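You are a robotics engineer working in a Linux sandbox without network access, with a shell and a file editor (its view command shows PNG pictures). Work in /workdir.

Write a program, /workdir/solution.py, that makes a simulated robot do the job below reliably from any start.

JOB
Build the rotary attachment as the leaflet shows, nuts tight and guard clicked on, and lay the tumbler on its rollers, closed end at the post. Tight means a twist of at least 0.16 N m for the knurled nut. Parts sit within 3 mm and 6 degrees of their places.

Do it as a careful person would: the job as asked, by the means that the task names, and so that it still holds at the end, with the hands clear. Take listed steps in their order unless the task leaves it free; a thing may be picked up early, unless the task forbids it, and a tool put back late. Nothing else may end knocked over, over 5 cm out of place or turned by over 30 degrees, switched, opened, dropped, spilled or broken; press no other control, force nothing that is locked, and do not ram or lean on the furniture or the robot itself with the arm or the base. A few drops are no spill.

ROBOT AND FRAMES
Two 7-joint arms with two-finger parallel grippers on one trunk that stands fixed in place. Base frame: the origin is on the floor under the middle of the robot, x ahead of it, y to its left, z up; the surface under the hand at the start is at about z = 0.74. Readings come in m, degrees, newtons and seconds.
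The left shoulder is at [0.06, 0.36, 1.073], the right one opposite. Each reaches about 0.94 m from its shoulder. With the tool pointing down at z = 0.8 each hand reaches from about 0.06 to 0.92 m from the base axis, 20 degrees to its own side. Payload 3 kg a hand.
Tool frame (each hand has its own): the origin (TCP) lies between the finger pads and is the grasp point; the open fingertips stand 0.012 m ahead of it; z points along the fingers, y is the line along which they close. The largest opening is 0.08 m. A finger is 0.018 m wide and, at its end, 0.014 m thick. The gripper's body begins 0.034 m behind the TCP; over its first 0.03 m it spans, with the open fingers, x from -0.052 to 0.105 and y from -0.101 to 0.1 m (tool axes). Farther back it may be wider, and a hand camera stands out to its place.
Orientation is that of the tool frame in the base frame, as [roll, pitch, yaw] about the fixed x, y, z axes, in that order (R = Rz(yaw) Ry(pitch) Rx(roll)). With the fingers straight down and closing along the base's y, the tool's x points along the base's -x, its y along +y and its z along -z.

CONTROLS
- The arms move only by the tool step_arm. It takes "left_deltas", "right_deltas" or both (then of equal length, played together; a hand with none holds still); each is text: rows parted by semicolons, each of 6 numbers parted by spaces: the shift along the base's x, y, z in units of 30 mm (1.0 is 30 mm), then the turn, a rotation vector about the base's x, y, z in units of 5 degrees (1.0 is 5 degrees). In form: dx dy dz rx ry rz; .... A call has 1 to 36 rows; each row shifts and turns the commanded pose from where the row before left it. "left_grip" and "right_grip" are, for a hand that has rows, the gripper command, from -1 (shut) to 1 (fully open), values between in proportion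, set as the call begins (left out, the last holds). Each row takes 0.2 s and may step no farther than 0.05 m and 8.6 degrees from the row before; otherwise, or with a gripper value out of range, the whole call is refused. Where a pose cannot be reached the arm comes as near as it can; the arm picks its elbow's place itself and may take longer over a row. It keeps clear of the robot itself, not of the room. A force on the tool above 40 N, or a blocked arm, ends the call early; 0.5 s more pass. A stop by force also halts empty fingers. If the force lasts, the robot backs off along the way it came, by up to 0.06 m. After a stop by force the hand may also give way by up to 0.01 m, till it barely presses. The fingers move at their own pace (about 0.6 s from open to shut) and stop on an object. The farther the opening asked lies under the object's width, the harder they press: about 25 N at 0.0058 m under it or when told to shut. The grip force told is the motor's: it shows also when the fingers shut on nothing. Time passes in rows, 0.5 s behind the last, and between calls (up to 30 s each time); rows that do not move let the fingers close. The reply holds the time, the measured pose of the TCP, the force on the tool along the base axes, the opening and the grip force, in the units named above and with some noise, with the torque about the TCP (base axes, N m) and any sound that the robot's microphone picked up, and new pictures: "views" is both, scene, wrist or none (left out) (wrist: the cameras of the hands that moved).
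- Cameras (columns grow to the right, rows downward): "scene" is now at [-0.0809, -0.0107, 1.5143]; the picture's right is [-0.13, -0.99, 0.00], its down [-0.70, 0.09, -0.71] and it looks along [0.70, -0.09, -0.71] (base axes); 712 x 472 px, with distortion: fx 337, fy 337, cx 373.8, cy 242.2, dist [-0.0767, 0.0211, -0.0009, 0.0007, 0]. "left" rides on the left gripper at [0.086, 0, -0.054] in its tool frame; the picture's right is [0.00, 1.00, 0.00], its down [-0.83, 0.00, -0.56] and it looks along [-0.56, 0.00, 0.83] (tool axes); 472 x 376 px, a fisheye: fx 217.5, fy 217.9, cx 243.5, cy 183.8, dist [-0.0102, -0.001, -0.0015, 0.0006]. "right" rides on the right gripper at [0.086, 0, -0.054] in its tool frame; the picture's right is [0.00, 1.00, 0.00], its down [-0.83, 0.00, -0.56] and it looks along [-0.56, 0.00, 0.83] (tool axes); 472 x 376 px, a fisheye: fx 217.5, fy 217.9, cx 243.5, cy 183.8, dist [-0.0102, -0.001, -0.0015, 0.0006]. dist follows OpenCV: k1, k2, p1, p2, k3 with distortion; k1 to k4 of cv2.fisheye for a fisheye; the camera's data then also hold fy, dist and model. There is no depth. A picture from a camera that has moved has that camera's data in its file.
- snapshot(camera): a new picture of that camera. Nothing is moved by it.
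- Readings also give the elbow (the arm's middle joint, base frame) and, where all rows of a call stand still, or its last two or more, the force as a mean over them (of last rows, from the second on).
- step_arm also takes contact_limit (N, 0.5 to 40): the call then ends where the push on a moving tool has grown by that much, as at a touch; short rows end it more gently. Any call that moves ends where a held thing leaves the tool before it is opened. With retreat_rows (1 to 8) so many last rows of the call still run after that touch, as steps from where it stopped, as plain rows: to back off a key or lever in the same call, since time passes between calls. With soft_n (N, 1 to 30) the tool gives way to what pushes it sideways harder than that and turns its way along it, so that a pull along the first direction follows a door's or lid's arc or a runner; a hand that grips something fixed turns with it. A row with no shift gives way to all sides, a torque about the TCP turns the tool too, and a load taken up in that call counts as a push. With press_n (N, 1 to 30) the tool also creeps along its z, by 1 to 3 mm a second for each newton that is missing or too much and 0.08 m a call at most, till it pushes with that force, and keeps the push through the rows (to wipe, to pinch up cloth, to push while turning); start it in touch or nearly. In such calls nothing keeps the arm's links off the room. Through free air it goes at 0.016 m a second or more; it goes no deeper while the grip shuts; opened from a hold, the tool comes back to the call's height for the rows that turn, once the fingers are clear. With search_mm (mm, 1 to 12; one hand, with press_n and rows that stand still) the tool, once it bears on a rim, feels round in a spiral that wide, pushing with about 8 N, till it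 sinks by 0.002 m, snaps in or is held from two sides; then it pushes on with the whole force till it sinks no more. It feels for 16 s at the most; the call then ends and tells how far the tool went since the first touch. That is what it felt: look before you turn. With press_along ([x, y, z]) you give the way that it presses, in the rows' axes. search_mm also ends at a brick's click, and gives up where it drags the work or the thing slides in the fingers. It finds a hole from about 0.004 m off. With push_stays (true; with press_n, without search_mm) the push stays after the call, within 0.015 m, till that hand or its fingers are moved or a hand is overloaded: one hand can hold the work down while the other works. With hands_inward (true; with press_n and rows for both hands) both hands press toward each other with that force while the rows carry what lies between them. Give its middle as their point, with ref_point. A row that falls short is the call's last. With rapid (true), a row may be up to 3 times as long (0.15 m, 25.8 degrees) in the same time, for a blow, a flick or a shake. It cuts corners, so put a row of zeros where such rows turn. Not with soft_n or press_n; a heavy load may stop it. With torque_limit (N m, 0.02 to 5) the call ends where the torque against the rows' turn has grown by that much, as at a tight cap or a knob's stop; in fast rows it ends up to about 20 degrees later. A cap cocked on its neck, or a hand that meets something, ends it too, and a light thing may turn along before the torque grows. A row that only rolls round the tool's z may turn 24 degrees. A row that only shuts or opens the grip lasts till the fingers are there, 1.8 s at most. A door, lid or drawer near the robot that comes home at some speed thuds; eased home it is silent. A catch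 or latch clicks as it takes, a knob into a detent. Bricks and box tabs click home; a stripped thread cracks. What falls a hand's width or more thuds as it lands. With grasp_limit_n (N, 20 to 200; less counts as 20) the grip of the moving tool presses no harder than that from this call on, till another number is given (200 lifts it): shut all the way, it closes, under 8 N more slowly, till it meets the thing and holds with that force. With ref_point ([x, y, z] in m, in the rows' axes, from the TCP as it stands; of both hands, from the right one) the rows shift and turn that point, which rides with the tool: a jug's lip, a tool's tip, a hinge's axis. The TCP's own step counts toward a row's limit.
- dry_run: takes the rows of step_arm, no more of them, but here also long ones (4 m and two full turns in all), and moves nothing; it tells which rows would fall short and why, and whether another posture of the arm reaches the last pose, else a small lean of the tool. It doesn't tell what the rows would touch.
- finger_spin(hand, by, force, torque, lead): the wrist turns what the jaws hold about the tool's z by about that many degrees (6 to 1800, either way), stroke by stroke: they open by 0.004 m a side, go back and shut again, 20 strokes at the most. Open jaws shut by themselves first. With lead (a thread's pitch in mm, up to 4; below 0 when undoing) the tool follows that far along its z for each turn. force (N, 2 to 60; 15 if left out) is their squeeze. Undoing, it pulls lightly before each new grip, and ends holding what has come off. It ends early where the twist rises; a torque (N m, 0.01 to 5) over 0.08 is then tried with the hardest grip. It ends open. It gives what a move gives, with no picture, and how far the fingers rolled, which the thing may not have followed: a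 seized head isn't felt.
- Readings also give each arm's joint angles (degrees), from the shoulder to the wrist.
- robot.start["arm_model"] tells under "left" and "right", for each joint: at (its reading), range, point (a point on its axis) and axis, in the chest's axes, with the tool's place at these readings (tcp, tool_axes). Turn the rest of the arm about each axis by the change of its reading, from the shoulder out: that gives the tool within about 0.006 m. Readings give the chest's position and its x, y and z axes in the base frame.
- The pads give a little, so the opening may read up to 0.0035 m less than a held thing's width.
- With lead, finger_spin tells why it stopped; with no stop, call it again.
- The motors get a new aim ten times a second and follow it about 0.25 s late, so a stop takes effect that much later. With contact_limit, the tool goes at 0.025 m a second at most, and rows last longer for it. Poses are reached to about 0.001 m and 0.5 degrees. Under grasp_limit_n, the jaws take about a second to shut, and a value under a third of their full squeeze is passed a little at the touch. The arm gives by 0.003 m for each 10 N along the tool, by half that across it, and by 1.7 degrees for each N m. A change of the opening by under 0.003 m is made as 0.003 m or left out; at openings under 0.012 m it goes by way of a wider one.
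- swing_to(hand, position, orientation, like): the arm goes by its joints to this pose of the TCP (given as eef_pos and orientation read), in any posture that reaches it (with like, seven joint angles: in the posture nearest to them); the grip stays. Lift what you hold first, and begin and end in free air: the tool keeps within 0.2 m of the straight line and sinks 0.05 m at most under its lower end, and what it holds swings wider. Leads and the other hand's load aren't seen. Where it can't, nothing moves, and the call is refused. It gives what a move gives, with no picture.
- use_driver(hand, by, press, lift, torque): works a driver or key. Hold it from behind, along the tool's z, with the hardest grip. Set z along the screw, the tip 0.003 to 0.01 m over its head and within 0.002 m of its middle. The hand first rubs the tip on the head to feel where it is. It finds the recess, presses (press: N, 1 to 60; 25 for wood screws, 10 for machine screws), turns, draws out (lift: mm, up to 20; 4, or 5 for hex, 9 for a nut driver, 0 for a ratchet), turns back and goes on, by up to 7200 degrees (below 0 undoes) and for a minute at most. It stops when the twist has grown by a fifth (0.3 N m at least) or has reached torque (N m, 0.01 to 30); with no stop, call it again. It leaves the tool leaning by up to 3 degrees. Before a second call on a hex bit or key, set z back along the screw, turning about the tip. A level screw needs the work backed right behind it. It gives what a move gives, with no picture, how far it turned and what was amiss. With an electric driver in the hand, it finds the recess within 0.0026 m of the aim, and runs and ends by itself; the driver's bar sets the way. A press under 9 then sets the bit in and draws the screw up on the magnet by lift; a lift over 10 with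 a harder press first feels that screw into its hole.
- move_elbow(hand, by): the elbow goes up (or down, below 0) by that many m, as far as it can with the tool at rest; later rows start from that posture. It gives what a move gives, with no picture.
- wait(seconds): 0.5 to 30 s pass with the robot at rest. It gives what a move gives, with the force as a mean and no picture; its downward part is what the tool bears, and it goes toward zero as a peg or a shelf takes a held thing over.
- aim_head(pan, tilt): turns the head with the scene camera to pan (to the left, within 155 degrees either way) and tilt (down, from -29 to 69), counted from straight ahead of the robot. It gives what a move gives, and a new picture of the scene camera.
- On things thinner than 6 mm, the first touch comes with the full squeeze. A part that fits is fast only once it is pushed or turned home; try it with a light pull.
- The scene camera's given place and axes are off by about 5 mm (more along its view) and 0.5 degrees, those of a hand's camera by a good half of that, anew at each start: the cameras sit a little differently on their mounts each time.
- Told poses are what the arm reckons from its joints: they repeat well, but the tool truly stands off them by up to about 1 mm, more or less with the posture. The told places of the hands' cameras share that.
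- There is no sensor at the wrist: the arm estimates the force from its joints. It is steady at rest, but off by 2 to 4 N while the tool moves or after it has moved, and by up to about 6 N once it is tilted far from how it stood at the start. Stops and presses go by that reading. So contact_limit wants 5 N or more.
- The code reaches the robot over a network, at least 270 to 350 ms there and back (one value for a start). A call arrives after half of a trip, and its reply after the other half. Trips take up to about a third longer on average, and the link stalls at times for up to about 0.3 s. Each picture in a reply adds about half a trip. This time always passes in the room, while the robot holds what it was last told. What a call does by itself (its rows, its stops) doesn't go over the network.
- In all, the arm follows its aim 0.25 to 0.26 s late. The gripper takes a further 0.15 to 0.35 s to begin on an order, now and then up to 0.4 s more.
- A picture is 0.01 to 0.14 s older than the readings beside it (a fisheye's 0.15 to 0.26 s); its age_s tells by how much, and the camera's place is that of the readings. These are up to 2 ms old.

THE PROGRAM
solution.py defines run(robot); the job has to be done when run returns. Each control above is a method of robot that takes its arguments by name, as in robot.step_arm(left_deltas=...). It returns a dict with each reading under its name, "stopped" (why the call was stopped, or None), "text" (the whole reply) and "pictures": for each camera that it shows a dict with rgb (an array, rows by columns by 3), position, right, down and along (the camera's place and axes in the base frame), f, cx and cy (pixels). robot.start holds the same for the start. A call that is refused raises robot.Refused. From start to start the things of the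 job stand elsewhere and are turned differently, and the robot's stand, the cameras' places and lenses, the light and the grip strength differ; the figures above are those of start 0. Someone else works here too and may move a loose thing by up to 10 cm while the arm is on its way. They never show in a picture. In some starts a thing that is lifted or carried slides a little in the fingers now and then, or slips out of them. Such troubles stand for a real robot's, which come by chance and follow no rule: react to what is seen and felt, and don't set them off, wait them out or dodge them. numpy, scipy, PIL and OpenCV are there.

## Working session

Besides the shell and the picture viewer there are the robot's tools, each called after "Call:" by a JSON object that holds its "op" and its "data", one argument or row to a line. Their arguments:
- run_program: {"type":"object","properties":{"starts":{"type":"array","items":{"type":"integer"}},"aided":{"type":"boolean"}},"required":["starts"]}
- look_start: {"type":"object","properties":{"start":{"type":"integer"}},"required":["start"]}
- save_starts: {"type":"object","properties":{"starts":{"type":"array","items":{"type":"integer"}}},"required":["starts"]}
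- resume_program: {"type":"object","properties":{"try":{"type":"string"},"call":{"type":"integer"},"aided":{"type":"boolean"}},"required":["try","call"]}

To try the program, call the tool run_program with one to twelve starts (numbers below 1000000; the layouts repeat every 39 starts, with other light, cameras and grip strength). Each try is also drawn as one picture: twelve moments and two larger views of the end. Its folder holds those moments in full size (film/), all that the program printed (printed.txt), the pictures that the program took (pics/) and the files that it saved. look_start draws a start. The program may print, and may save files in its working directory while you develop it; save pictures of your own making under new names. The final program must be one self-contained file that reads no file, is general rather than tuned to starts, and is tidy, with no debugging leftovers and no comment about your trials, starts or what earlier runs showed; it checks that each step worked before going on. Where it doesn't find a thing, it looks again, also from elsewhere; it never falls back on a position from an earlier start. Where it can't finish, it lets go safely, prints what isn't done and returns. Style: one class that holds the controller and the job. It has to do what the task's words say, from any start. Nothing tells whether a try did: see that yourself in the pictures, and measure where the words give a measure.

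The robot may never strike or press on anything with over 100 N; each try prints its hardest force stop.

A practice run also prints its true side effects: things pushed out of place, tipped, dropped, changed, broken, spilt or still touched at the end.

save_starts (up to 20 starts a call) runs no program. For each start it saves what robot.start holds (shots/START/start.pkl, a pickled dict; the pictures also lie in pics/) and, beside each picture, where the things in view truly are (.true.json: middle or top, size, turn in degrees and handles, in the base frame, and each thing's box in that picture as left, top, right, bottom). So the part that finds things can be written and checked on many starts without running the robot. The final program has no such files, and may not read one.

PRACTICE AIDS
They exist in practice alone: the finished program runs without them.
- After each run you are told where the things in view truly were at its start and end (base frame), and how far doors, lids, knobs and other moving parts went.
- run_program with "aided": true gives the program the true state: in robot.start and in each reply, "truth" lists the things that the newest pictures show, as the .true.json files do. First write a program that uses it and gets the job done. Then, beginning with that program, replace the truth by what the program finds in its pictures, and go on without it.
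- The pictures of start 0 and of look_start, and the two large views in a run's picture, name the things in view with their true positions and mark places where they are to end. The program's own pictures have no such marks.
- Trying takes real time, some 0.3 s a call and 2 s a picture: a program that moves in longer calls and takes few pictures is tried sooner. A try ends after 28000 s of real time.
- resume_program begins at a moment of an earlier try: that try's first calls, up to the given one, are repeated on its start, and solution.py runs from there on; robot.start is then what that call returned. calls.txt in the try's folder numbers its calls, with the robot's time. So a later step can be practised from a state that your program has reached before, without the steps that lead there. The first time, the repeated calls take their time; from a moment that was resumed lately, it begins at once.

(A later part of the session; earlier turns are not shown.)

```bash
cd /workdir; cat parts/f_job.py; cat dev/z_dev.py; cat dev/u4.py dev/u5.py dev/off.py dev/ev.py
```

```text
    # Handling

    def take(self, leg):
        """Looks at a thing from just above and grips it. Tells False if it lay otherwise than the leg needs."""
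        hand, thing, kind = leg.hand, leg.thing, leg.thing.kind
        grip, width, tool = leg.grip, leg.width, leg.tools[0]
        opening = min(width + leg.ground.spare, 0.08)
        expected = thing.pose = tool @ inverse(grip)
        lowest = carry(tool, np.vstack(hand_points(round(opening / MM))))[:, 2].min()
        hover = max(HOVER, carry(thing.pose, kind.skin)[:, 2].max() + 0.01 - lowest)
        self.travel(hand, shifted(tool, hover * way_out(tool)), opening, look=True)
        self.confirm(thing, self.view(hand))
        tool = thing.pose @ grip
        distance, turn = mismatch(kind, expected, thing.pose)
        if thing.quality < CONVINCING or distance > 0.01 or turn > 15 or np.isinf(rate(hand, tool[None], opening, tight(leg.ground))[0]):
            return False
        self.home_in(hand, shifted(tool, (hover - 0.02) * way_out(tool)))
        if not self.move(hand, tool, 0.007, contact_limit=9) and self.tool(hand)[2, 3] > tool[2, 3] + 2 * MM:
            raise RuntimeError(f'the fingers met something on the way down to the {kind.name}')
        self.grip(hand, 0)
        if not width - 3.5 * MM < self.opening(hand) < width + 2 * MM:
            raise RuntimeError(f'the fingers did not close on the {kind.name} as they should')
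        slack = (inverse(self.tool(hand)) @ tool)[:3, 3] * [1, 0, 1]
        thing.in_hand = thing.taken = shifted(inverse(grip), slack)
        thing.width, thing.home = width, thing.pose
        up = way_out(tool) @ tool[:3, :3]
        thing.axes, self.held = np.array([np.cross(Y, up), Y, up]).T, thing
        return True

    def confirm(self, thing, view):
        """Fits a loose thing to a near view; if the view does not show it there, it is sought anew."""
        expected = thing.pose
        self.locate(thing, [view], NEAR_SPANS)
        if thing.quality < CONVINCING:
            self.note(f'the {thing.kind.name} is not where it was; looking for it')
            self.things = self.others(thing)
            self.hunt(thing.kind, carry(expected, thing.kind.middle))

    def let_go(self, hand):
        """Opens the fingers a little and draws them up, for a look at what they held."""
        self.held = None
        self.grip(hand, min(self.opening(hand) + PUT_SPARE + 0.5 * MM, 0.08))
        tool = self.aims[hand]
        if not self.move(hand, shifted(tool, HOVER * way_out(tool)), 0.025, look=True):
            raise RuntimeError(f'the {hand} hand was stopped as it let go: {self.reply["stopped"]}')
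        return self.view(hand)

    def set_down(self, hand, spots, ground):
        """Stands the held thing on the handiest of some spots; where the fingertips are in the way, from just above it."""
        thing = self.held
        for lift, margins in itertools.product((0, 3 * MM, 6 * MM), (ground, tight(ground))):
            costs, tools = holds(hand, thing.kind, [shifted(spot, lift * Z) for spot in spots], inverse(thing.in_hand)[None],
                                 np.array([thing.width]), PUT_SPARE, margins)
            if np.isfinite(costs.min()):
                tool = tools[np.argmin(costs[:, 0] + np.linspace(0, 3, len(spots))), 0]
                self.travel(hand, shifted(tool, 0.015 * Z))
                self.move(hand, shifted(tool, -0.5 * MM * Z), 0.005, contact_limit=6)
                thing.pose = shifted(tool @ thing.in_hand, -lift * Z)
                self.confirm(thing, self.let_go(hand))
                return True
        return False

    def shift(self, leg):
        """Moves a thing to a spot on the table."""
        if self.take(leg) and not self.set_down(leg.hand, [leg.target], leg.ground):
            raise RuntimeError(f'the {leg.thing.kind.name} cannot be put down as it is held')

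    def insert(self, leg):
        """Carries the held thing over its place, lines it up by sight and lowers it there."""
        hand, thing, kind, ground = leg.hand, self.held, self.held.kind, leg.ground
        opening = thing.width + PUT_SPARE
        tool = hold(hand, kind, leg.target, inverse(thing.in_hand), opening, ground)
        if tool is None:
            raise RuntimeError(f'the {kind.name} cannot go to its place as it is held')
        seat = inverse(self.base.pose) @ tool @ thing.in_hand
        entry = shifted(seat, kind.entry)
        points = carry(self.base.pose @ entry, kind.skin)
        high, gate = 8 * MM - headroom(ground.near, points), 3 * MM - headroom(ground.close, points)

        def aim(place, lift):
            return shifted(self.base.pose @ place @ inverse(thing.in_hand), lift * Z)

        for _ in range(2):
            for _ in range(3):
                self.travel(hand, aim(entry, high), look=True)
                view = self.view(hand)
                self.sight_held(view)
                if not self.sight_base([view]):
                    raise RuntimeError('the base is not seen clearly')
                if mismatch(kind, thing.pose, shifted(self.base.pose @ entry, high * Z))[0] < 6 * MM:
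                    break
            if np.isinf(rate(hand, aim(seat, MM)[None], opening, tight(terrain(self.others(thing), None)))[0]):
                raise RuntimeError(f'the {kind.name} has slid too far in the fingers')
            self.home_in(hand, aim(entry, high - 2 * MM), aim(entry, gate))
            if kind is TUMBLER:
                self.move(hand, aim(seat, gate), 0.004, contact_limit=6)
            if self.lower(hand, aim(entry if kind is NUT else seat, -0.5 * MM)[2, 3]):
                return seat
            self.move(hand, shifted(self.tool(hand), (aim(entry, high)[2, 3] - self.tool(hand)[2, 3]) * Z), 0.02)
        raise RuntimeError(f'the {kind.name} does not go in')

    def lower(self, hand, height):
        """Lowers the held thing till the tool is at a height; held up on a pin's tip, it is rubbed round till it drops on."""
        for radius in (2.5, 3.5, 2.5, 4.5, None):
            start = self.aims[hand]
            self.move(hand, shifted(start, (height - start[2, 3]) * Z), 0.007, contact_limit=7)
            short = self.tool(hand)[2, 3] - height
            if short < 2.5 * MM or radius is None or self.held.kind is TUMBLER:
                return short < 3.5 * MM
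            self.note(f'the {self.held.kind.name} is held up {short / MM:.0f} mm above its place')
            start, times = self.aims[hand], np.linspace(0, 1, 23)
            swirl = radius * np.minimum(1, np.minimum(1.6 * times, 8 - 8 * times)) * np.exp(17j * times)
            depths = np.minimum(2.5 + 3.5 * times, short / MM + 1)
            self.play(hand, [shifted(start, np.array([side.real, side.imag, -depth]) * MM) for side, depth in zip(swirl, depths)])
            self.play(hand, [frame(self.tool(hand)[:3, 3], start[:3, :3])])

    def sits(self, thing, seat, views):
        """Whether the views show a thing in its seat; its pose is brought up to date either way."""
        thing.pose = self.base.pose @ seat
        self.sight_base(views)
        seen = Record(kind=thing.kind, pose=self.base.pose @ seat)
        fit([seen], views, self.others(thing), [ON_PINS], (10, 6, 4, 2.5, 1.5))
        distance, turn = mismatch(thing.kind, seen.pose, self.base.pose @ seat)
        thing.pose, thing.quality, thing.off = seen.pose, seen.quality, distance
        return seen.quality > 0.85 * CONVINCING and distance < 2.5 * MM and turn < 5

    def recover(self):
        """Brings the working hand back to being empty and clear after a step went wrong."""
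        hand, thing = self.working, self.held
        if hand is None:
            return
        if thing is None:
            self.let_go(hand)
        elif self.opening(hand) < thing.width - 5 * MM:
            self.held, self.things = None, self.others(thing)
            self.hunt(thing.kind, middle(thing))
        else:
            ground, near = self.ground(), distance_from(np.array([0.68, 0.1 * HANDS[hand]]))
            spots = [spot for up in thing.kind.rests for spot in free_spots(thing.kind, up, ground, self.desk, near)]
            if not self.set_down(hand, [thing.home] + spots, ground):
                raise RuntimeError(f'there is no place to put the {thing.kind.name} down')

    # The leaflet's steps

    def mount(self, kind, seat):
        """Brings one loose thing of a kind into a seat."""
        self.setbacks = 0
        for _ in range(16):
            try:
                leg = self.plan(kind, self.base.pose @ shifted(seat, kind.entry * (kind is NUT)))
                if not leg.final:
                    self.shift(leg)
                elif self.take(leg):
                    thing, leg.target, self.heard = self.held, self.base.pose @ seat, ''
                    place = self.insert(leg)
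                    start = shifted(place, kind.entry * (kind is NUT))
                    if self.sits(thing, start, [self.let_go(leg.hand)]) or self.sits(thing, start, self.look_around(thing)):
                        thing.seat, thing.fast, thing.thread = place, False, kind.entry[2]
                        return thing
                    self.note(f'the {kind.name} does not sit in its place')
                    self.things = self.others(thing)
                    self.hunt(kind, middle(thing))
            except RuntimeError as trouble:
                self.note(trouble)
                self.setbacks += 1
                if self.setbacks > 6:
                    break
                self.recover()
        raise RuntimeError(f'the {kind.name} could not be mounted')

    def twist(self, hand, nut, squeeze, degrees, step, lead=0.0, **options):
        """Grips the nut, turns it clockwise, lets go and turns the hand back. Tells whether the turn was made in full."""
        def turn(start, degrees, step, rise):
            shares = np.linspace(0, 1, math.ceil(abs(degrees) / step) + 2)[1:]
            return [shifted(turned(start, rot(Z, degrees * share), nut.pose[:3, 3]), rise * share * Z) for share in shares]

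        start = self.aims[hand]
        quick = 22 if start[2, 2] < -0.99 else 11
        self.grip(hand, squeeze)
        if not 0.019 < self.opening(hand) < 0.0245:
            raise RuntimeError('the fingers did not close on the nut as they should')
        free = self.play(hand, turn(start, -degrees, min(step, quick), -lead), rapid=step > 8, **options)
        if self.opening(hand) < 0.019:
            raise RuntimeError('the fingers slid off the nut')
        self.grip(hand, NUT_OPEN)
        made = np.clip(-math.degrees(rotvec(rot(Z, degrees / 2) @ self.aims[hand][:3, :3] @ start[:3, :3].T)[2]) + degrees / 2, 0, degrees)
        way_back = turn(start, -made, quick, 0)[-2::-1] + [start]
        if not self.play(hand, [shifted(pose, -lead * made / degrees * Z) for pose in way_back], rapid=True):
            raise RuntimeError(f'the {hand} hand was stopped over the nut: {self.reply["stopped"]}')
        return free

    def tighten(self, nut):
        """Runs a nut down its stud, pulls it up with the hardest grip and tries whether it resists the twist asked for."""
        while (stroke := self.clear_plan(lambda ground: self.stroke(nut, ground(nut)), NUT)).thing is not nut:
            self.shift(stroke)
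        hand, sweep = stroke.hand, 10 * (len(stroke.tools) - 1)
        seated = inverse(nut.pose) @ stroke.tools[0]
        self.travel(hand, shifted(stroke.tools[0], 0.04 * Z), NUT_OPEN, look=True)
        self.sight_base([self.view(hand)])
        start = shifted(nut.pose @ seated, nut.thread * Z)
        self.home_in(hand, shifted(start, 0.015 * Z))
        self.move(hand, start, 0.005, contact_limit=9)
        for _ in range(math.ceil(10 * 360 / sweep)):
            lead = min(nut.thread, sweep / 360 * NUT_PITCH)
            nut.thread -= lead
            if nut.thread > 0.4 * MM:
                self.twist(hand, nut, NUT_SOFT, sweep, 22, lead)
            elif not self.twist(hand, nut, 0, sweep, 11, lead, torque_limit=1.2 * NUT_TWIST):
                break
        for _ in range(4):
            for _ in range(math.ceil(100 / sweep)):
                self.twist(hand, nut, 0, min(sweep, 100), 8)
            if tight_now := not self.twist(hand, nut, 0, min(sweep, 50), 4, torque_limit=1.2 * NUT_TWIST):
                break
        if not (self.sits(nut, nut.seat, [self.let_go(hand)]) or self.sits(nut, nut.seat, self.look_around(nut))):
            raise RuntimeError('the nut is not down on its bar')
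        if not tight_now:
            raise RuntimeError('the nut does not come tight')

    def click(self, guard):
        """Presses the guard down with shut fingers until it is heard to take."""
        top, ground = carry(guard.pose, (0, 0, 54 * MM)), self.ground()
        tips = hand_points(0)[0]
        tips = tips[tips[:, 2] > 0.011]
        turns = [pointing(yaw, lean) for yaw in range(0, 360, 15) for lean in (0, 10, 20, 30)]
        lowest = [(spots := tips @ R.T)[spots[:, 2] < spots[:, 2].min() + 0.5 * MM].mean(0) for R in turns]
        tools = np.array([frame(top + 4 * MM * Z - low, R) for R, low in zip(turns, lowest)])
        costs = {hand: rate(hand, tools, 0, ground) + 8 * (1 + tools[:, 2, 2]) + 0.3 * (hand != self.working) for hand in HANDS}
        hand = min(HANDS, key=lambda hand: costs[hand].min())
        if np.isinf(costs[hand].min()):
            raise RuntimeError('no hand can press the guard')
        tool = tools[costs[hand].argmin()]
        self.travel(hand, shifted(tool, 0.01 * Z), 0)
        self.grip(hand, 0)
        self.home_in(hand, tool)
        self.move(hand, shifted(tool, -(0.022 + 0.004 * self.setbacks) * Z), 0.002, contact_limit=23 + 3 * self.setbacks)
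        self.move(hand, shifted(self.tool(hand), HOVER * Z), 0.02)
        self.play(hand, [self.aims[hand]], 0.05, look=True)
        if not (self.sits(guard, guard.seat, [self.view(hand)]) or self.sits(guard, guard.seat, self.look_around(guard))):
            raise RuntimeError('the guard is not in its place')
        if 'snap' not in self.heard and 'click' not in self.heard:
            raise RuntimeError('the guard did not click')

    def fasten(self, thing):
        """Makes a nut tight or the guard fast; other parts hold as they are."""
        for self.setbacks in range(4):
            try:
                if thing.kind is NUT:
                    self.tighten(thing)
                if thing.kind is GUARD:
                    self.click(thing)
                thing.fast = True
                return
            except RuntimeError as trouble:
                self.note(trouble)
                self.recover()
        self.note(f'the {thing.kind.name} could not be made fast')

    def occupant(self, kind, seat):
        return next((thing for thing in self.seated(kind) if mismatch(kind, thing.seat, seat)[0] < 5 * MM), None)

    def build(self):
        if self.strangers is None:
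            self.survey()
        for kind in ORDER:
            for seat in sorted(kind.seats, key=lambda seat: (seat[0, 3] > 0, -(self.base.pose @ seat)[0, 3])):
< truncated lines 267-282 >
...led nut': NUT, 'gear guard': GUARD, 'stop post': POST, 'steel tumbler': TUMBLER}
class _P(pickle.Pickler):
    def persistent_id(self, o):
        if isinstance(o, Record) and getattr(o, 'name', None) in KINDS: return o.name
class _U(pickle.Unpickler):
    def persistent_load(self, n): return KINDS[n]
def _dumps(o):
    f = io.BytesIO(); _P(f).dump(o); return f.getvalue()
def read_log(folder):
    out = []
    with open(folder + '/log.pkl', 'rb') as f:
        while True:
            try: out.append(pickle.load(f))
            except Exception: return out
def reply_of(entry):
    r = dict(entry['reply']); r['pictures'] = {k: {**p, 'rgb': cv2.imdecode(p['rgb'], 1)} for k, p in (r.get('pictures') or {}).items()}; return r
def restore(b, log, n):
    """state as it was when call n had just been asked for"""
    es = [e for e in log if e['n'] <= n]
    vars(b).update(_U(io.BytesIO(es[-1]['state'])).load())
    maps = [e['maps'] for e in es if e['maps']]
    if maps: m = pickle.loads(zlib.decompress(maps[-1])); b.strangers, b.table_top, b.desk = m[0], m[1], m[-1]
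    if b.held and not hasattr(b.held, 'taken'): b.held.taken = b.held.in_hand
class Tap:
    def __init__(s, robot): s.r = robot; s.start = robot.start; s.Refused = robot.Refused; s.n = 0; s.sig = None; s.f = open('log.pkl', 'wb'); s.truth = {}
    def write(s, name, kw, reply):
        b = s.b; saved = [(t, vars(t).pop('relief', None)) for t in b.things + [b.held] * bool(b.held)]
        state = _dumps({k: v for k, v in vars(b).items() if k not in ('robot', 'reply', 'strangers', 'table_top', 'desk')})
        for t, r in saved:
            if r is not None: t.relief = r
        sig = None if b.strangers is None else float(b.strangers.sum(dtype=np.float64))
        maps = zlib.compress(pickle.dumps((b.strangers, b.table_top, b.desk)), 1) if sig != s.sig else None; s.sig = sig
        r = dict(reply); r['pictures'] = {k: {**p, 'rgb': cv2.imencode('.png', np.asarray(p['rgb']))[1]} for k, p in (r.get('pictures') or {}).items()}
        stack = '>'.join(f.name for f in traceback.extract_stack() if f.name in vars(RotaryBuilder) and f.name not in ('build', 'play'))
        pickle.dump(dict(n=s.n, name=name, kw=kw, reply=r, state=state, maps=maps, stack=stack), s.f); s.f.flush()
    def __getattr__(s, name):
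        def call(**kw):
            reply = getattr(s.r, name)(**kw); s.n += 1; s.write(name, kw, reply)
            if reply.get('stopped') and 'press_n' not in kw and 'contact_limit' not in kw: s.b.log(f'STOP {reply["stopped"]}')
            return reply
        return call
def true_error(reply, thing):
    T = reply.get('truth') or []; T = T['things'] if isinstance(T, dict) else T
    c = [(middle(thing) - t['centre'], t) for t in T if TRUE.get(t['name']) is thing.kind]
    if not c: return ''
    d, t = min(c, key=lambda e: np.linalg.norm(e[0]))
    yaw = math.degrees(math.atan2(thing.pose[1, 0], thing.pose[0, 0]))
    return 'err %s yaw %.1f/%s tilt %.1f/%s' % (np.round(d / MM, 1), yaw, t['yaw'], angle(thing.pose[:3, 2], Z), t['tilt'])
class Dev(RotaryBuilder):
    def log(self, text):
        with open('trace.txt', 'a') as f: f.write(f'{self.robot.n:4d} {self.reply["clock"]:6.1f} {text}\n')
    def note(self, text):
        self.log('* %s' % text)
        if not str(text).endswith((': done','above its place')) and not str(text).startswith('press'): print(f'{self.robot.n} {str(text)[:110]}')
    def tell(self, tag, t): self.log('  %s %s q%.2f %s %s' % (tag, t.kind.name, getattr(t, 'quality', -1), np.round(middle(t) / MM).astype(int), true_error(self.reply, t)))
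    def map_table(self, views):
        super().map_table(views)
        for t in self.things:
            if t.kind is not CRADLE: self.tell('map', t)
    def confirm(self, thing, view):
        was = middle(thing); super().confirm(thing, view); self.tell('confirm(moved %.1f)' % (np.linalg.norm(middle(thing) - was) / MM), thing)
    def sight_held(self, view):
        was = self.held.in_hand
        try: super().sight_held(view)
        finally: self.tell('held(slid %s %.1f)' % (np.round((carry(self.held.in_hand, self.held.kind.middle) - carry(was, self.held.kind.middle)) / MM, 1), mismatch(self.held.kind, was, self.held.in_hand)[1]), self.held)
    def sight_base(self, views):
        was = self.base.pose; ok = super().sight_base(views); self.tell('base(%s moved %s %.2f)' % (ok, np.round((self.base.pose - was)[:2, 3] / MM, 1), mismatch(BASE, was, self.base.pose)[1]), self.base); return ok
    def sits(self, thing, seat, views):
        ok = super().sits(thing, seat, views); self.tell('sits(%s off %.1f)' % (ok, thing.off / MM), thing); return ok
    def take(self, leg):
        self.log('take %s %s %s cost %.1f leans %s tight %d' % (leg.thing.kind.name, leg.hand, 'final' if leg.final else 'hop', leg.cost, [round(angle(t[:3, 2], -Z)) for t in leg.tools if t is not None], leg.ground.slack))
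        return super().take(leg)
def run(robot):
    tap = Tap(robot); b = tap.b = Dev(tap); tap.write('start', {}, robot.start)
    if RESUME:
        restore(b, read_log('/workdir/runs/' + RESUME[0]), RESUME[1] + 1); tap.n = RESUME[1]
        for c in b.cameras.values(): vars(c).setdefault('mount', frame((0.086,0,-0.054),np.array([[0,1,0],[-0.8267,0,-0.5626],[-0.5626,0,0.8267]]).T))
    try: ENTRY(b)
    except Exception:
        b.log(traceback.format_exc()); print(traceback.format_exc()[-150:])
    print('end', tap.n, 'calls', b.reply['clock'], 's; cpu %.0f' % time.process_time())
ENTRY = lambda b: b.build()
RESUME = None
# planner on true layouts
from off import *
def scene(i):
    b=RotaryBuilder(Fake); T=true_things(i)
    for t in T: t.seat=None
    b.base=[t for t in T if t.kind is BASE][0]; b.base.pose[2,3]=TABLE
    post=[t for t in T if t.kind is POST][0].pose[:3,3]
    T.append(Record(kind=TRAY,pose=frame((post[0],post[1]+.105,TABLE)),seat=None))
    T.append(Record(kind=LEAFLET,pose=frame((post[0]+.25,post[1]+.055,TABLE)),seat=None))
    for r in [t for t in T if t.kind is ROLLER]: T.append(Record(kind=CRADLE,pose=frame((*r.pose[:2,3],TABLE)),seat=None))
    b.things=T; b.strangers=np.full(MAP_SIZE,TABLE,np.float32); b.table_top=np.zeros(MAP_SIZE,bool)
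    b.table_top[int((post[0]-.09-MAP_CORNER[0])/MM):int((post[0]+.4-MAP_CORNER[0])/MM),int((post[1]-.29-MAP_CORNER[1])/MM):int((post[1]+.42-MAP_CORNER[1])/MM)]=True; b.desk=b.table_top
    return b
def lean(t): return angle(t[:3,2],-Z)
def simulate(i,verbose=False):
    b=scene(i); out=[]; t0=time.time(); legs=[]
    def do(leg):
        a,c=leg.tools[:2]; k=leg.thing.kind
        out.append('%s%s%s%d/%d(%.0f)'%(k.name.split()[-1][:2],'' if leg.final else '>',leg.hand[0].upper(),lean(a),lean(c),leg.cost)); legs.append((leg.hand,a,c,k.name))
        b.working=leg.hand; leg.thing.pose=leg.target
        if verbose and not leg.final: print(say(leg.thing))
    for kind in ORDER:
        for s in sorted(kind.seats,key=lambda s:(s[0,3]>0,-(b.base.pose@s)[0,3])):
            for n in range(4):
                try: leg=b.plan(kind,b.base.pose@shifted(s,kind.entry*(kind is NUT)))
                except RuntimeError as e: out.append('!!'+kind.name); break
                do(leg)
                if leg.final:
                    nut=leg.thing; nut.seat=s; nut.pose=b.base.pose@s
                    for m in range(3*(kind is NUT)):
                        try: st=b.clear_plan(lambda g: b.stroke(nut,g(nut)),NUT)
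                        except RuntimeError: out.append('!!arc'); break
                        if st.thing is nut:
                            out.append('[%s%d %d]'%(st.hand[0].upper(),lean(st.tools[0]),10*len(st.tools)-10)); legs.append((st.hand,st.tools[0],st.tools[-1],'arc')); break
                        do(st)
                    break
            else: out.append('!!loop')
    print(i,'%.0fs'%(time.time()-t0),' '.join(out),flush=True); return legs
if __name__=='__main__':
    import pickle
    for i in map(int,sys.argv[1:]): pickle.dump(simulate(i),open('legs%d.pkl'%i,'wb'))
from u4 import *
def why(b,kind,pose,spare,ground):
    G=grasps_of(kind); opts=alike(kind,pose)[None]@G.tool[:,None]; W=np.repeat(G.width,opts.shape[1]); C=np.repeat(G.cost,opts.shape[1]); opts=opts.reshape(-1,4,4)
    k=(np.abs(opts[:,2,1])<.14)&(opts[:,2,2]<-.37); opts,W,C=opts[k],W[k],C[k]
    for h in HANDS:
        wrist,st,roll=posture(h,opts); a=(st<REACH)&(np.abs(roll+45)<153)
        print(h,len(opts),'reach',a.sum(),'min stretch %.3f'%st.min(),end=' ')
        wf=headroom(ground.far,wrist[:,None])>0.06; print('wrist',(a&wf).sum(),end=' ')
        tp=np.array([headroom(ground.close,carry(o,hand_points(round((w+spare)/MM))[0])) for o,w in zip(opts,W)])
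        bd=np.array([headroom(ground.near,carry(o,hand_points(round((w+spare)/MM))[1])) for o,w in zip(opts,W)])
        print('tips',(a&(tp>.0008)).sum(),'body',(a&(bd>.0025)).sum(),'both',(a&(tp>.0008)&(bd>.0025)).sum())
        for j in np.argsort(-np.where(a,np.minimum(tp,bd-.0017),-1))[:2]:
            P=carry(opts[j],hand_points(round((W[j]+spare)/MM))[1]); q=P[(P[:,2]-under(ground.near,P)).argmin()]
            print('    lean %.0f tips %.1f body %.1f'%(lean(opts[j]),tp[j]*1e3,bd[j]*1e3),opts[j][:3,3],'worst body pt',q,'in tool',carry(inverse(opts[j]),q)*1000)
if __name__=='__main__':
    b=scene(1); pass
    for t in b.things: print(say(t))
    s=sorted(BLOCK.seats,key=lambda s:-(b.base.pose@s)[0,3])[0]; print(s[:3,3]*1000)
    why(b,BLOCK,b.base.pose@s,PUT_SPARE,b.ground())
import sys,json,glob,os,time,re; sys.path.insert(0,'/workdir/dev')
from sol import *
from m2 import tile
from truth import truth
np.set_printoptions(precision=2,suppress=True,linewidth=200)
MOUNT=frame((0.086,0,-0.054),np.array([[0,1,0],[-0.8267,0,-0.5626],[-0.5626,0,0.8267]]).T)
def cams(): return {h:Record(error=np.eye(4),mount=MOUNT) for h in HANDS}
def picture(path):
    c=json.load(open(path.replace('.png','.json'))); c['rgb']=cv2.imread(path)[:,:,::-1]; return c
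def load(path,C,opening=0.08):
    c=picture(path); v=view_of(c,C.setdefault(path.split('_')[-1][:-4],Record(error=np.eye(4),mount=MOUNT)),camera_of(c,np.eye(4)).mount@inverse(MOUNT),opening); v.rgb=c['rgb']; v.name=os.path.basename(path); return v
def draw(v,things,scale=2,crop=None,hand=False,others=None):
    im=cv2.resize((255*(v.rgb[:,:,::-1]/255)**0.8).astype(np.uint8),None,fx=scale,fy=scale,interpolation=cv2.INTER_CUBIC)
    pts=[]
    for t in things:
        e=outline(v,t,things if others is None else others)
        if e is None: continue
        pts.append(e.pixels)
        for p in (e.pixels+0.5)*scale-0.5: cv2.circle(im,(int(round(p[0])),int(round(p[1]))),1 if scale>3 else 0,(0,255,0),-1)
    if hand:
        m=cv2.resize(open_field(v),None,fx=scale,fy=scale); im[cv2.Canny((m*255).astype(np.uint8),50,100)>0]=(0,0,255)
    if crop is not None and pts:
        P=np.vstack(pts[:1]); lo=np.maximum((P.min(0)-crop)*scale,0).astype(int); hi=((P.max(0)+crop)*scale).astype(int); im=im[lo[1]:hi[1],lo[0]:hi[0]]
    im=im[::-1,::-1].copy(); cv2.putText(im,v.name,(3,12),0,0.4,(0,255,255),1); return im
NAMES={'rotary base':BASE,'bearing block':BLOCK,'stepper motor':MOTOR,'drive roller':ROLLER,'keeper bar':BAR,'knurled nut':NUT,'gear guard':GUARD,'stop post':POST,'steel tumbler':TUMBLER}
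def true_things(i):
    out=[]
    for t in truth(i%39):
        k=NAMES.get(t['name'])
        if k is None: continue
        R=rot(Z,t['yaw'])
        if k is ROLLER: R=LYING
        elif t['tilt']: R=R@rot(X,t['tilt'])
        out.append(Record(kind=k,pose=frame(np.array(t['centre'])-R@k.middle+[0,0,0.0005*(k in(BLOCK,NUT))+0.002*(k is BASE)],R),tilt=t['tilt']))
    return out
def say(t):
    R=t.pose[:3,:3]; return '%-13s %s yaw %6.1f tilt %5.1f q %.2f n %d'%(t.kind.name,np.round(middle(t)*1000,1),math.degrees(math.atan2(R[1,0],R[0,0])),angle(R[:,2],Z),getattr(t,'quality',-1),getattr(t,'support',-1))
class Fake: start={'clock':0,'left_eef_pos':[.6,.25,1.],'right_eef_pos':[.6,-.25,1.],'left_orientation':[180,0,180],'right_orientation':[180,0,180]}
# replays survey + near vision of logged runs against the truth
from lg import *
import sol
def terr(rep,t):
    c=[(middle(t)-u['centre']-np.array([0,0,.0005*(t.kind in(BLOCK,NUT))+.002*(t.kind is BASE)]),u) for u in truths(rep) if TRUE.get(u['name']) is t.kind]
    if not c: return None,None
    d,u=min(c,key=lambda e:np.linalg.norm(e[0])); return d*1000,u
def survey(r,verbose=True):
    L=log(r); b=RotaryBuilder(Fake); V=[]; T=[]
    for e in L:
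        if e['n']==0 or e['stack'].startswith('survey'):
            b.reply=reply_of(e); T+=truths(b.reply)
            for h in b.reply['pictures']:
                if h in HANDS:
                    v=b.view(h); v.rgb=b.reply['pictures'][h]['rgb']; v.name='%d%s'%(e['n'],h[0])
                    if e['n']: V.append(v)
    t0=time.time(); b.map_table(V); b.V=V
    if verbose:
        print(r,'%.0fs'%(time.time()-t0),[np.r_[c.error[:3,3],rotvec(c.error[:3,:3])]*1000 for c in b.cameras.values()])
        print('  ','; '.join('%s q%.2f %s'%(t.kind.name.split()[-1],t.quality,'' if (d:=terr({'truth':T},t)[0]) is None else np.round(d,1)) for t in b.things if t.kind is not CRADLE))
        print('   MISSING',[k.name for k in (TRAY,LEAFLET)+ORDER if len(b.loose(k))<(len(k.seats) or 1)])
    return b
def near(r,C,verbose):
    L=log(r); S={}
    for e in L[:-1]:
        for h in (e['reply'].get('pictures') or {}):
            if h not in HANDS or not e['n']: continue
            if e['stack'].endswith('take>travel'):
                b=state(r,e['n']); b.cameras=C; v=b.view(h); t=min([t for t in b.things if t.kind.seats],key=lambda t:np.linalg.norm(middle(t)-carry(v.tool,(0,0,.06))))
                b.locate(t,[v],NEAR_SPANS); d,u=terr(b.reply,t)
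                if d is not None and t.quality>.3:
                    d=d@v.tool[:3,:3]; S.setdefault('pick',[]).append(d)
                    if verbose: print(e['n'],h[0],'pick',t.kind.name,'q%.2f'%t.quality,d,'tilt %.1f/%s'%(angle(t.pose[:3,2],Z),u['tilt']))
            if e['stack'].endswith('insert>travel'):
                b=state(r,e['n']); b.cameras=C; v=b.view(h); t=b.held; t.pose=v.tool@t.in_hand
                try: b.sight_held(v)
                except RuntimeError as x: print(e['n'],x)
                b.sight_base([v]); d,u=terr(b.reply,t); db,_=terr(b.reply,b.base)
                if d is None or db is None: continue
                S.setdefault('held',[]).append(d@v.tool[:3,:3]); S.setdefault('rel',[]).append((d-db)@v.tool[:3,:3]); S.setdefault('base',[]).append(db)
                if verbose: print(e['n'],h[0],'held',t.kind.name,'q%.2f'%t.quality,d,'tilt %.1f/%s'%(angle(t.pose[:3,2],Z),u['tilt']),'base q%.2f'%b.base.quality,db,'rel',d-db)
    for k,a in S.items(): print('  ',k,len(a),'mean',np.mean(a,0),'sd',np.std(a,0))
if __name__=='__main__':
    for r in sys.argv[2:]:
        b=survey(r)
        if 'n' in sys.argv[1]: near(r,b.cameras,'v' in sys.argv[1])
```

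```bash
cd /workdir; sed -n 255,280p parts/f_job.py; head -8 dev/z_dev.py; cat dev/ed.py dev/tr.sh dev/lg.py; ls runs; nproc
```

```text
                self.note(trouble)
                self.recover()
        self.note(f'the {thing.kind.name} could not be made fast')

    def occupant(self, kind, seat):
        return next((thing for thing in self.seated(kind) if mismatch(kind, thing.seat, seat)[0] < 5 * MM), None)

    def build(self):
        if self.strangers is None:
            self.survey()
        for kind in ORDER:
            for seat in sorted(kind.seats, key=lambda seat: (seat[0, 3] > 0, -(self.base.pose @ seat)[0, 3])):
                thing = self.occupant(kind, seat) or self.mount(kind, seat)
                if not thing.fast:
                    self.fasten(thing)
                self.note(f'{kind.name}: done')
        self.park(self.working)


def run(robot):
    RotaryBuilder(robot).build()


# ---- development layer (not part of the final file)
import pickle, io, os, time, traceback, zlib
KINDS = {k.name: k for k in (BASE, TRAY, LEAFLET, CRADLE) + ORDER}
TRUE = {'rotary base': BASE, 'bearing block': BLOCK, 'stepper motor': MOTOR, 'drive roller': ROLLER, 'keeper bar': BAR,
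        'knurled nut': NUT, 'gear guard': GUARD, 'stop post': POST, 'steel tumbler': TUMBLER}
class _P(pickle.Pickler):
# tiny edit helper:  with Ed('parts/x.py') as R: R(old,new)
class Ed:
    def __init__(s,p): s.p='/workdir/'+p; s.t=open(s.p).read()
    def __enter__(s): return s
    def __call__(s,a,b,n=1):
        assert s.t.count(a)==n,(s.t.count(a),a); s.t=s.t.replace(a,b)
    def between(s,a,z,b):
        i=s.t.index(a); j=s.t.index(z,i+1) if z else len(s.t); s.t=s.t[:i]+b+s.t[j:]
    def __exit__(s,e,*_):
        if e is None: open(s.p,'w').write(s.t)
#!/bin/sh
# compact trace: tr.sh RUN [from] [to]
awk -v a=${2:-0} -v z=${3:-9999} '$1+0>=a && $1+0<=z || $1+0==0' /workdir/runs/$1/trace.txt | grep -v '^ *File\|^   *[~^a-z]\|^$\| map \|: done' | sed 's/bearing //; s/keeper //; s/knurled //; s/gear //; s/stop post/post/; s/ tilt / t /; s/  */ /g; s/\[ /[/g' | cut -c1-150
from off import *

def folder(r): return r if r.startswith('/') else '/workdir/runs/'+r
_L={}
def log(r):
    if r not in _L: _L[r]=read_log(folder(r))
    return _L[r]
def entry(r,n): return [e for e in log(r) if e['n']==n][0]
def state(r,n,reply=None):
    """builder with the state held when call n was asked for, and the reply of call n (or another)"""
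    b=RotaryBuilder(Fake); restore(b,log(r),n); b.reply=reply_of(entry(r,n if reply is None else reply))
    for c in b.cameras.values(): vars(c).setdefault('mount',MOUNT)
    return b
def truths(rep):
    T=rep.get('truth') or []; return T['things'] if isinstance(T,dict) else T
def show(r,a,z):
    for e in log(r):
        if a<=e['n']<=z:
            k=e['kw']; p=e['reply']; h='left' if 'left_deltas' in k or k.get('camera')=='left' else 'right'
            rows=k.get(h+'_deltas','').split(';'); o={x:(round(y,2) if isinstance(y,float) else y) for x,y in k.items() if 'deltas' not in x}
            d=np.sum([[float(v) for v in w.split()] for w in rows if w]or[[0]*6],0)*np.array([30,30,30,5,5,5])
            print(e['n'],'%.1f'%p['clock'],h[0],'>'.join(e['stack'].split('>')[-3:]),len(rows),np.round(d,1),o,'->',np.round(np.array(p[h+'_eef_pos'])*1000,1),'F',p[h+'_contact_force'],'w%.1f'%(p[h+'_width']*1000),(p.get('stopped') or '')[:70],p.get('sound') or '')
def pics(r,ns,scale=2,crop=None,cols=3,kinds=None):
    ims=[]
    for n in ns:
        b=state(r,n+1 if n+1<=log(r)[-1]['n'] else n,n)
        for h in b.reply['pictures']:
            if h not in HANDS: continue
            v=b.view(h); v.rgb=b.reply['pictures'][h]['rgb']; v.name='%d %s'%(n,h)
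            ts=sorted(b.things,key=lambda t:(t is not b.held, np.linalg.norm(middle(t)-v.tool[:3,3])))
            ims.append(draw(v,ts,scale,crop))
    tile(ims,cols=cols)
if __name__=='__main__':
    if sys.argv[2]=='p': pics(sys.argv[1],[int(v) for v in sys.argv[3].split(',')],*map(eval,sys.argv[4:]))
    else: show(sys.argv[1],int(sys.argv[2]),int(sys.argv[3]))
003_start3
004_start0
005_start0
006_start0
007_start0
008_start0
009_start1
009_start2
009_start3
009_start37
009_start6
009_start7
010_start0
011_start0
012_start0
013_start0
013_start2
014_start2
015_start2
016_start0
016_start2
016_start4
016_start5
017_start2
2
```

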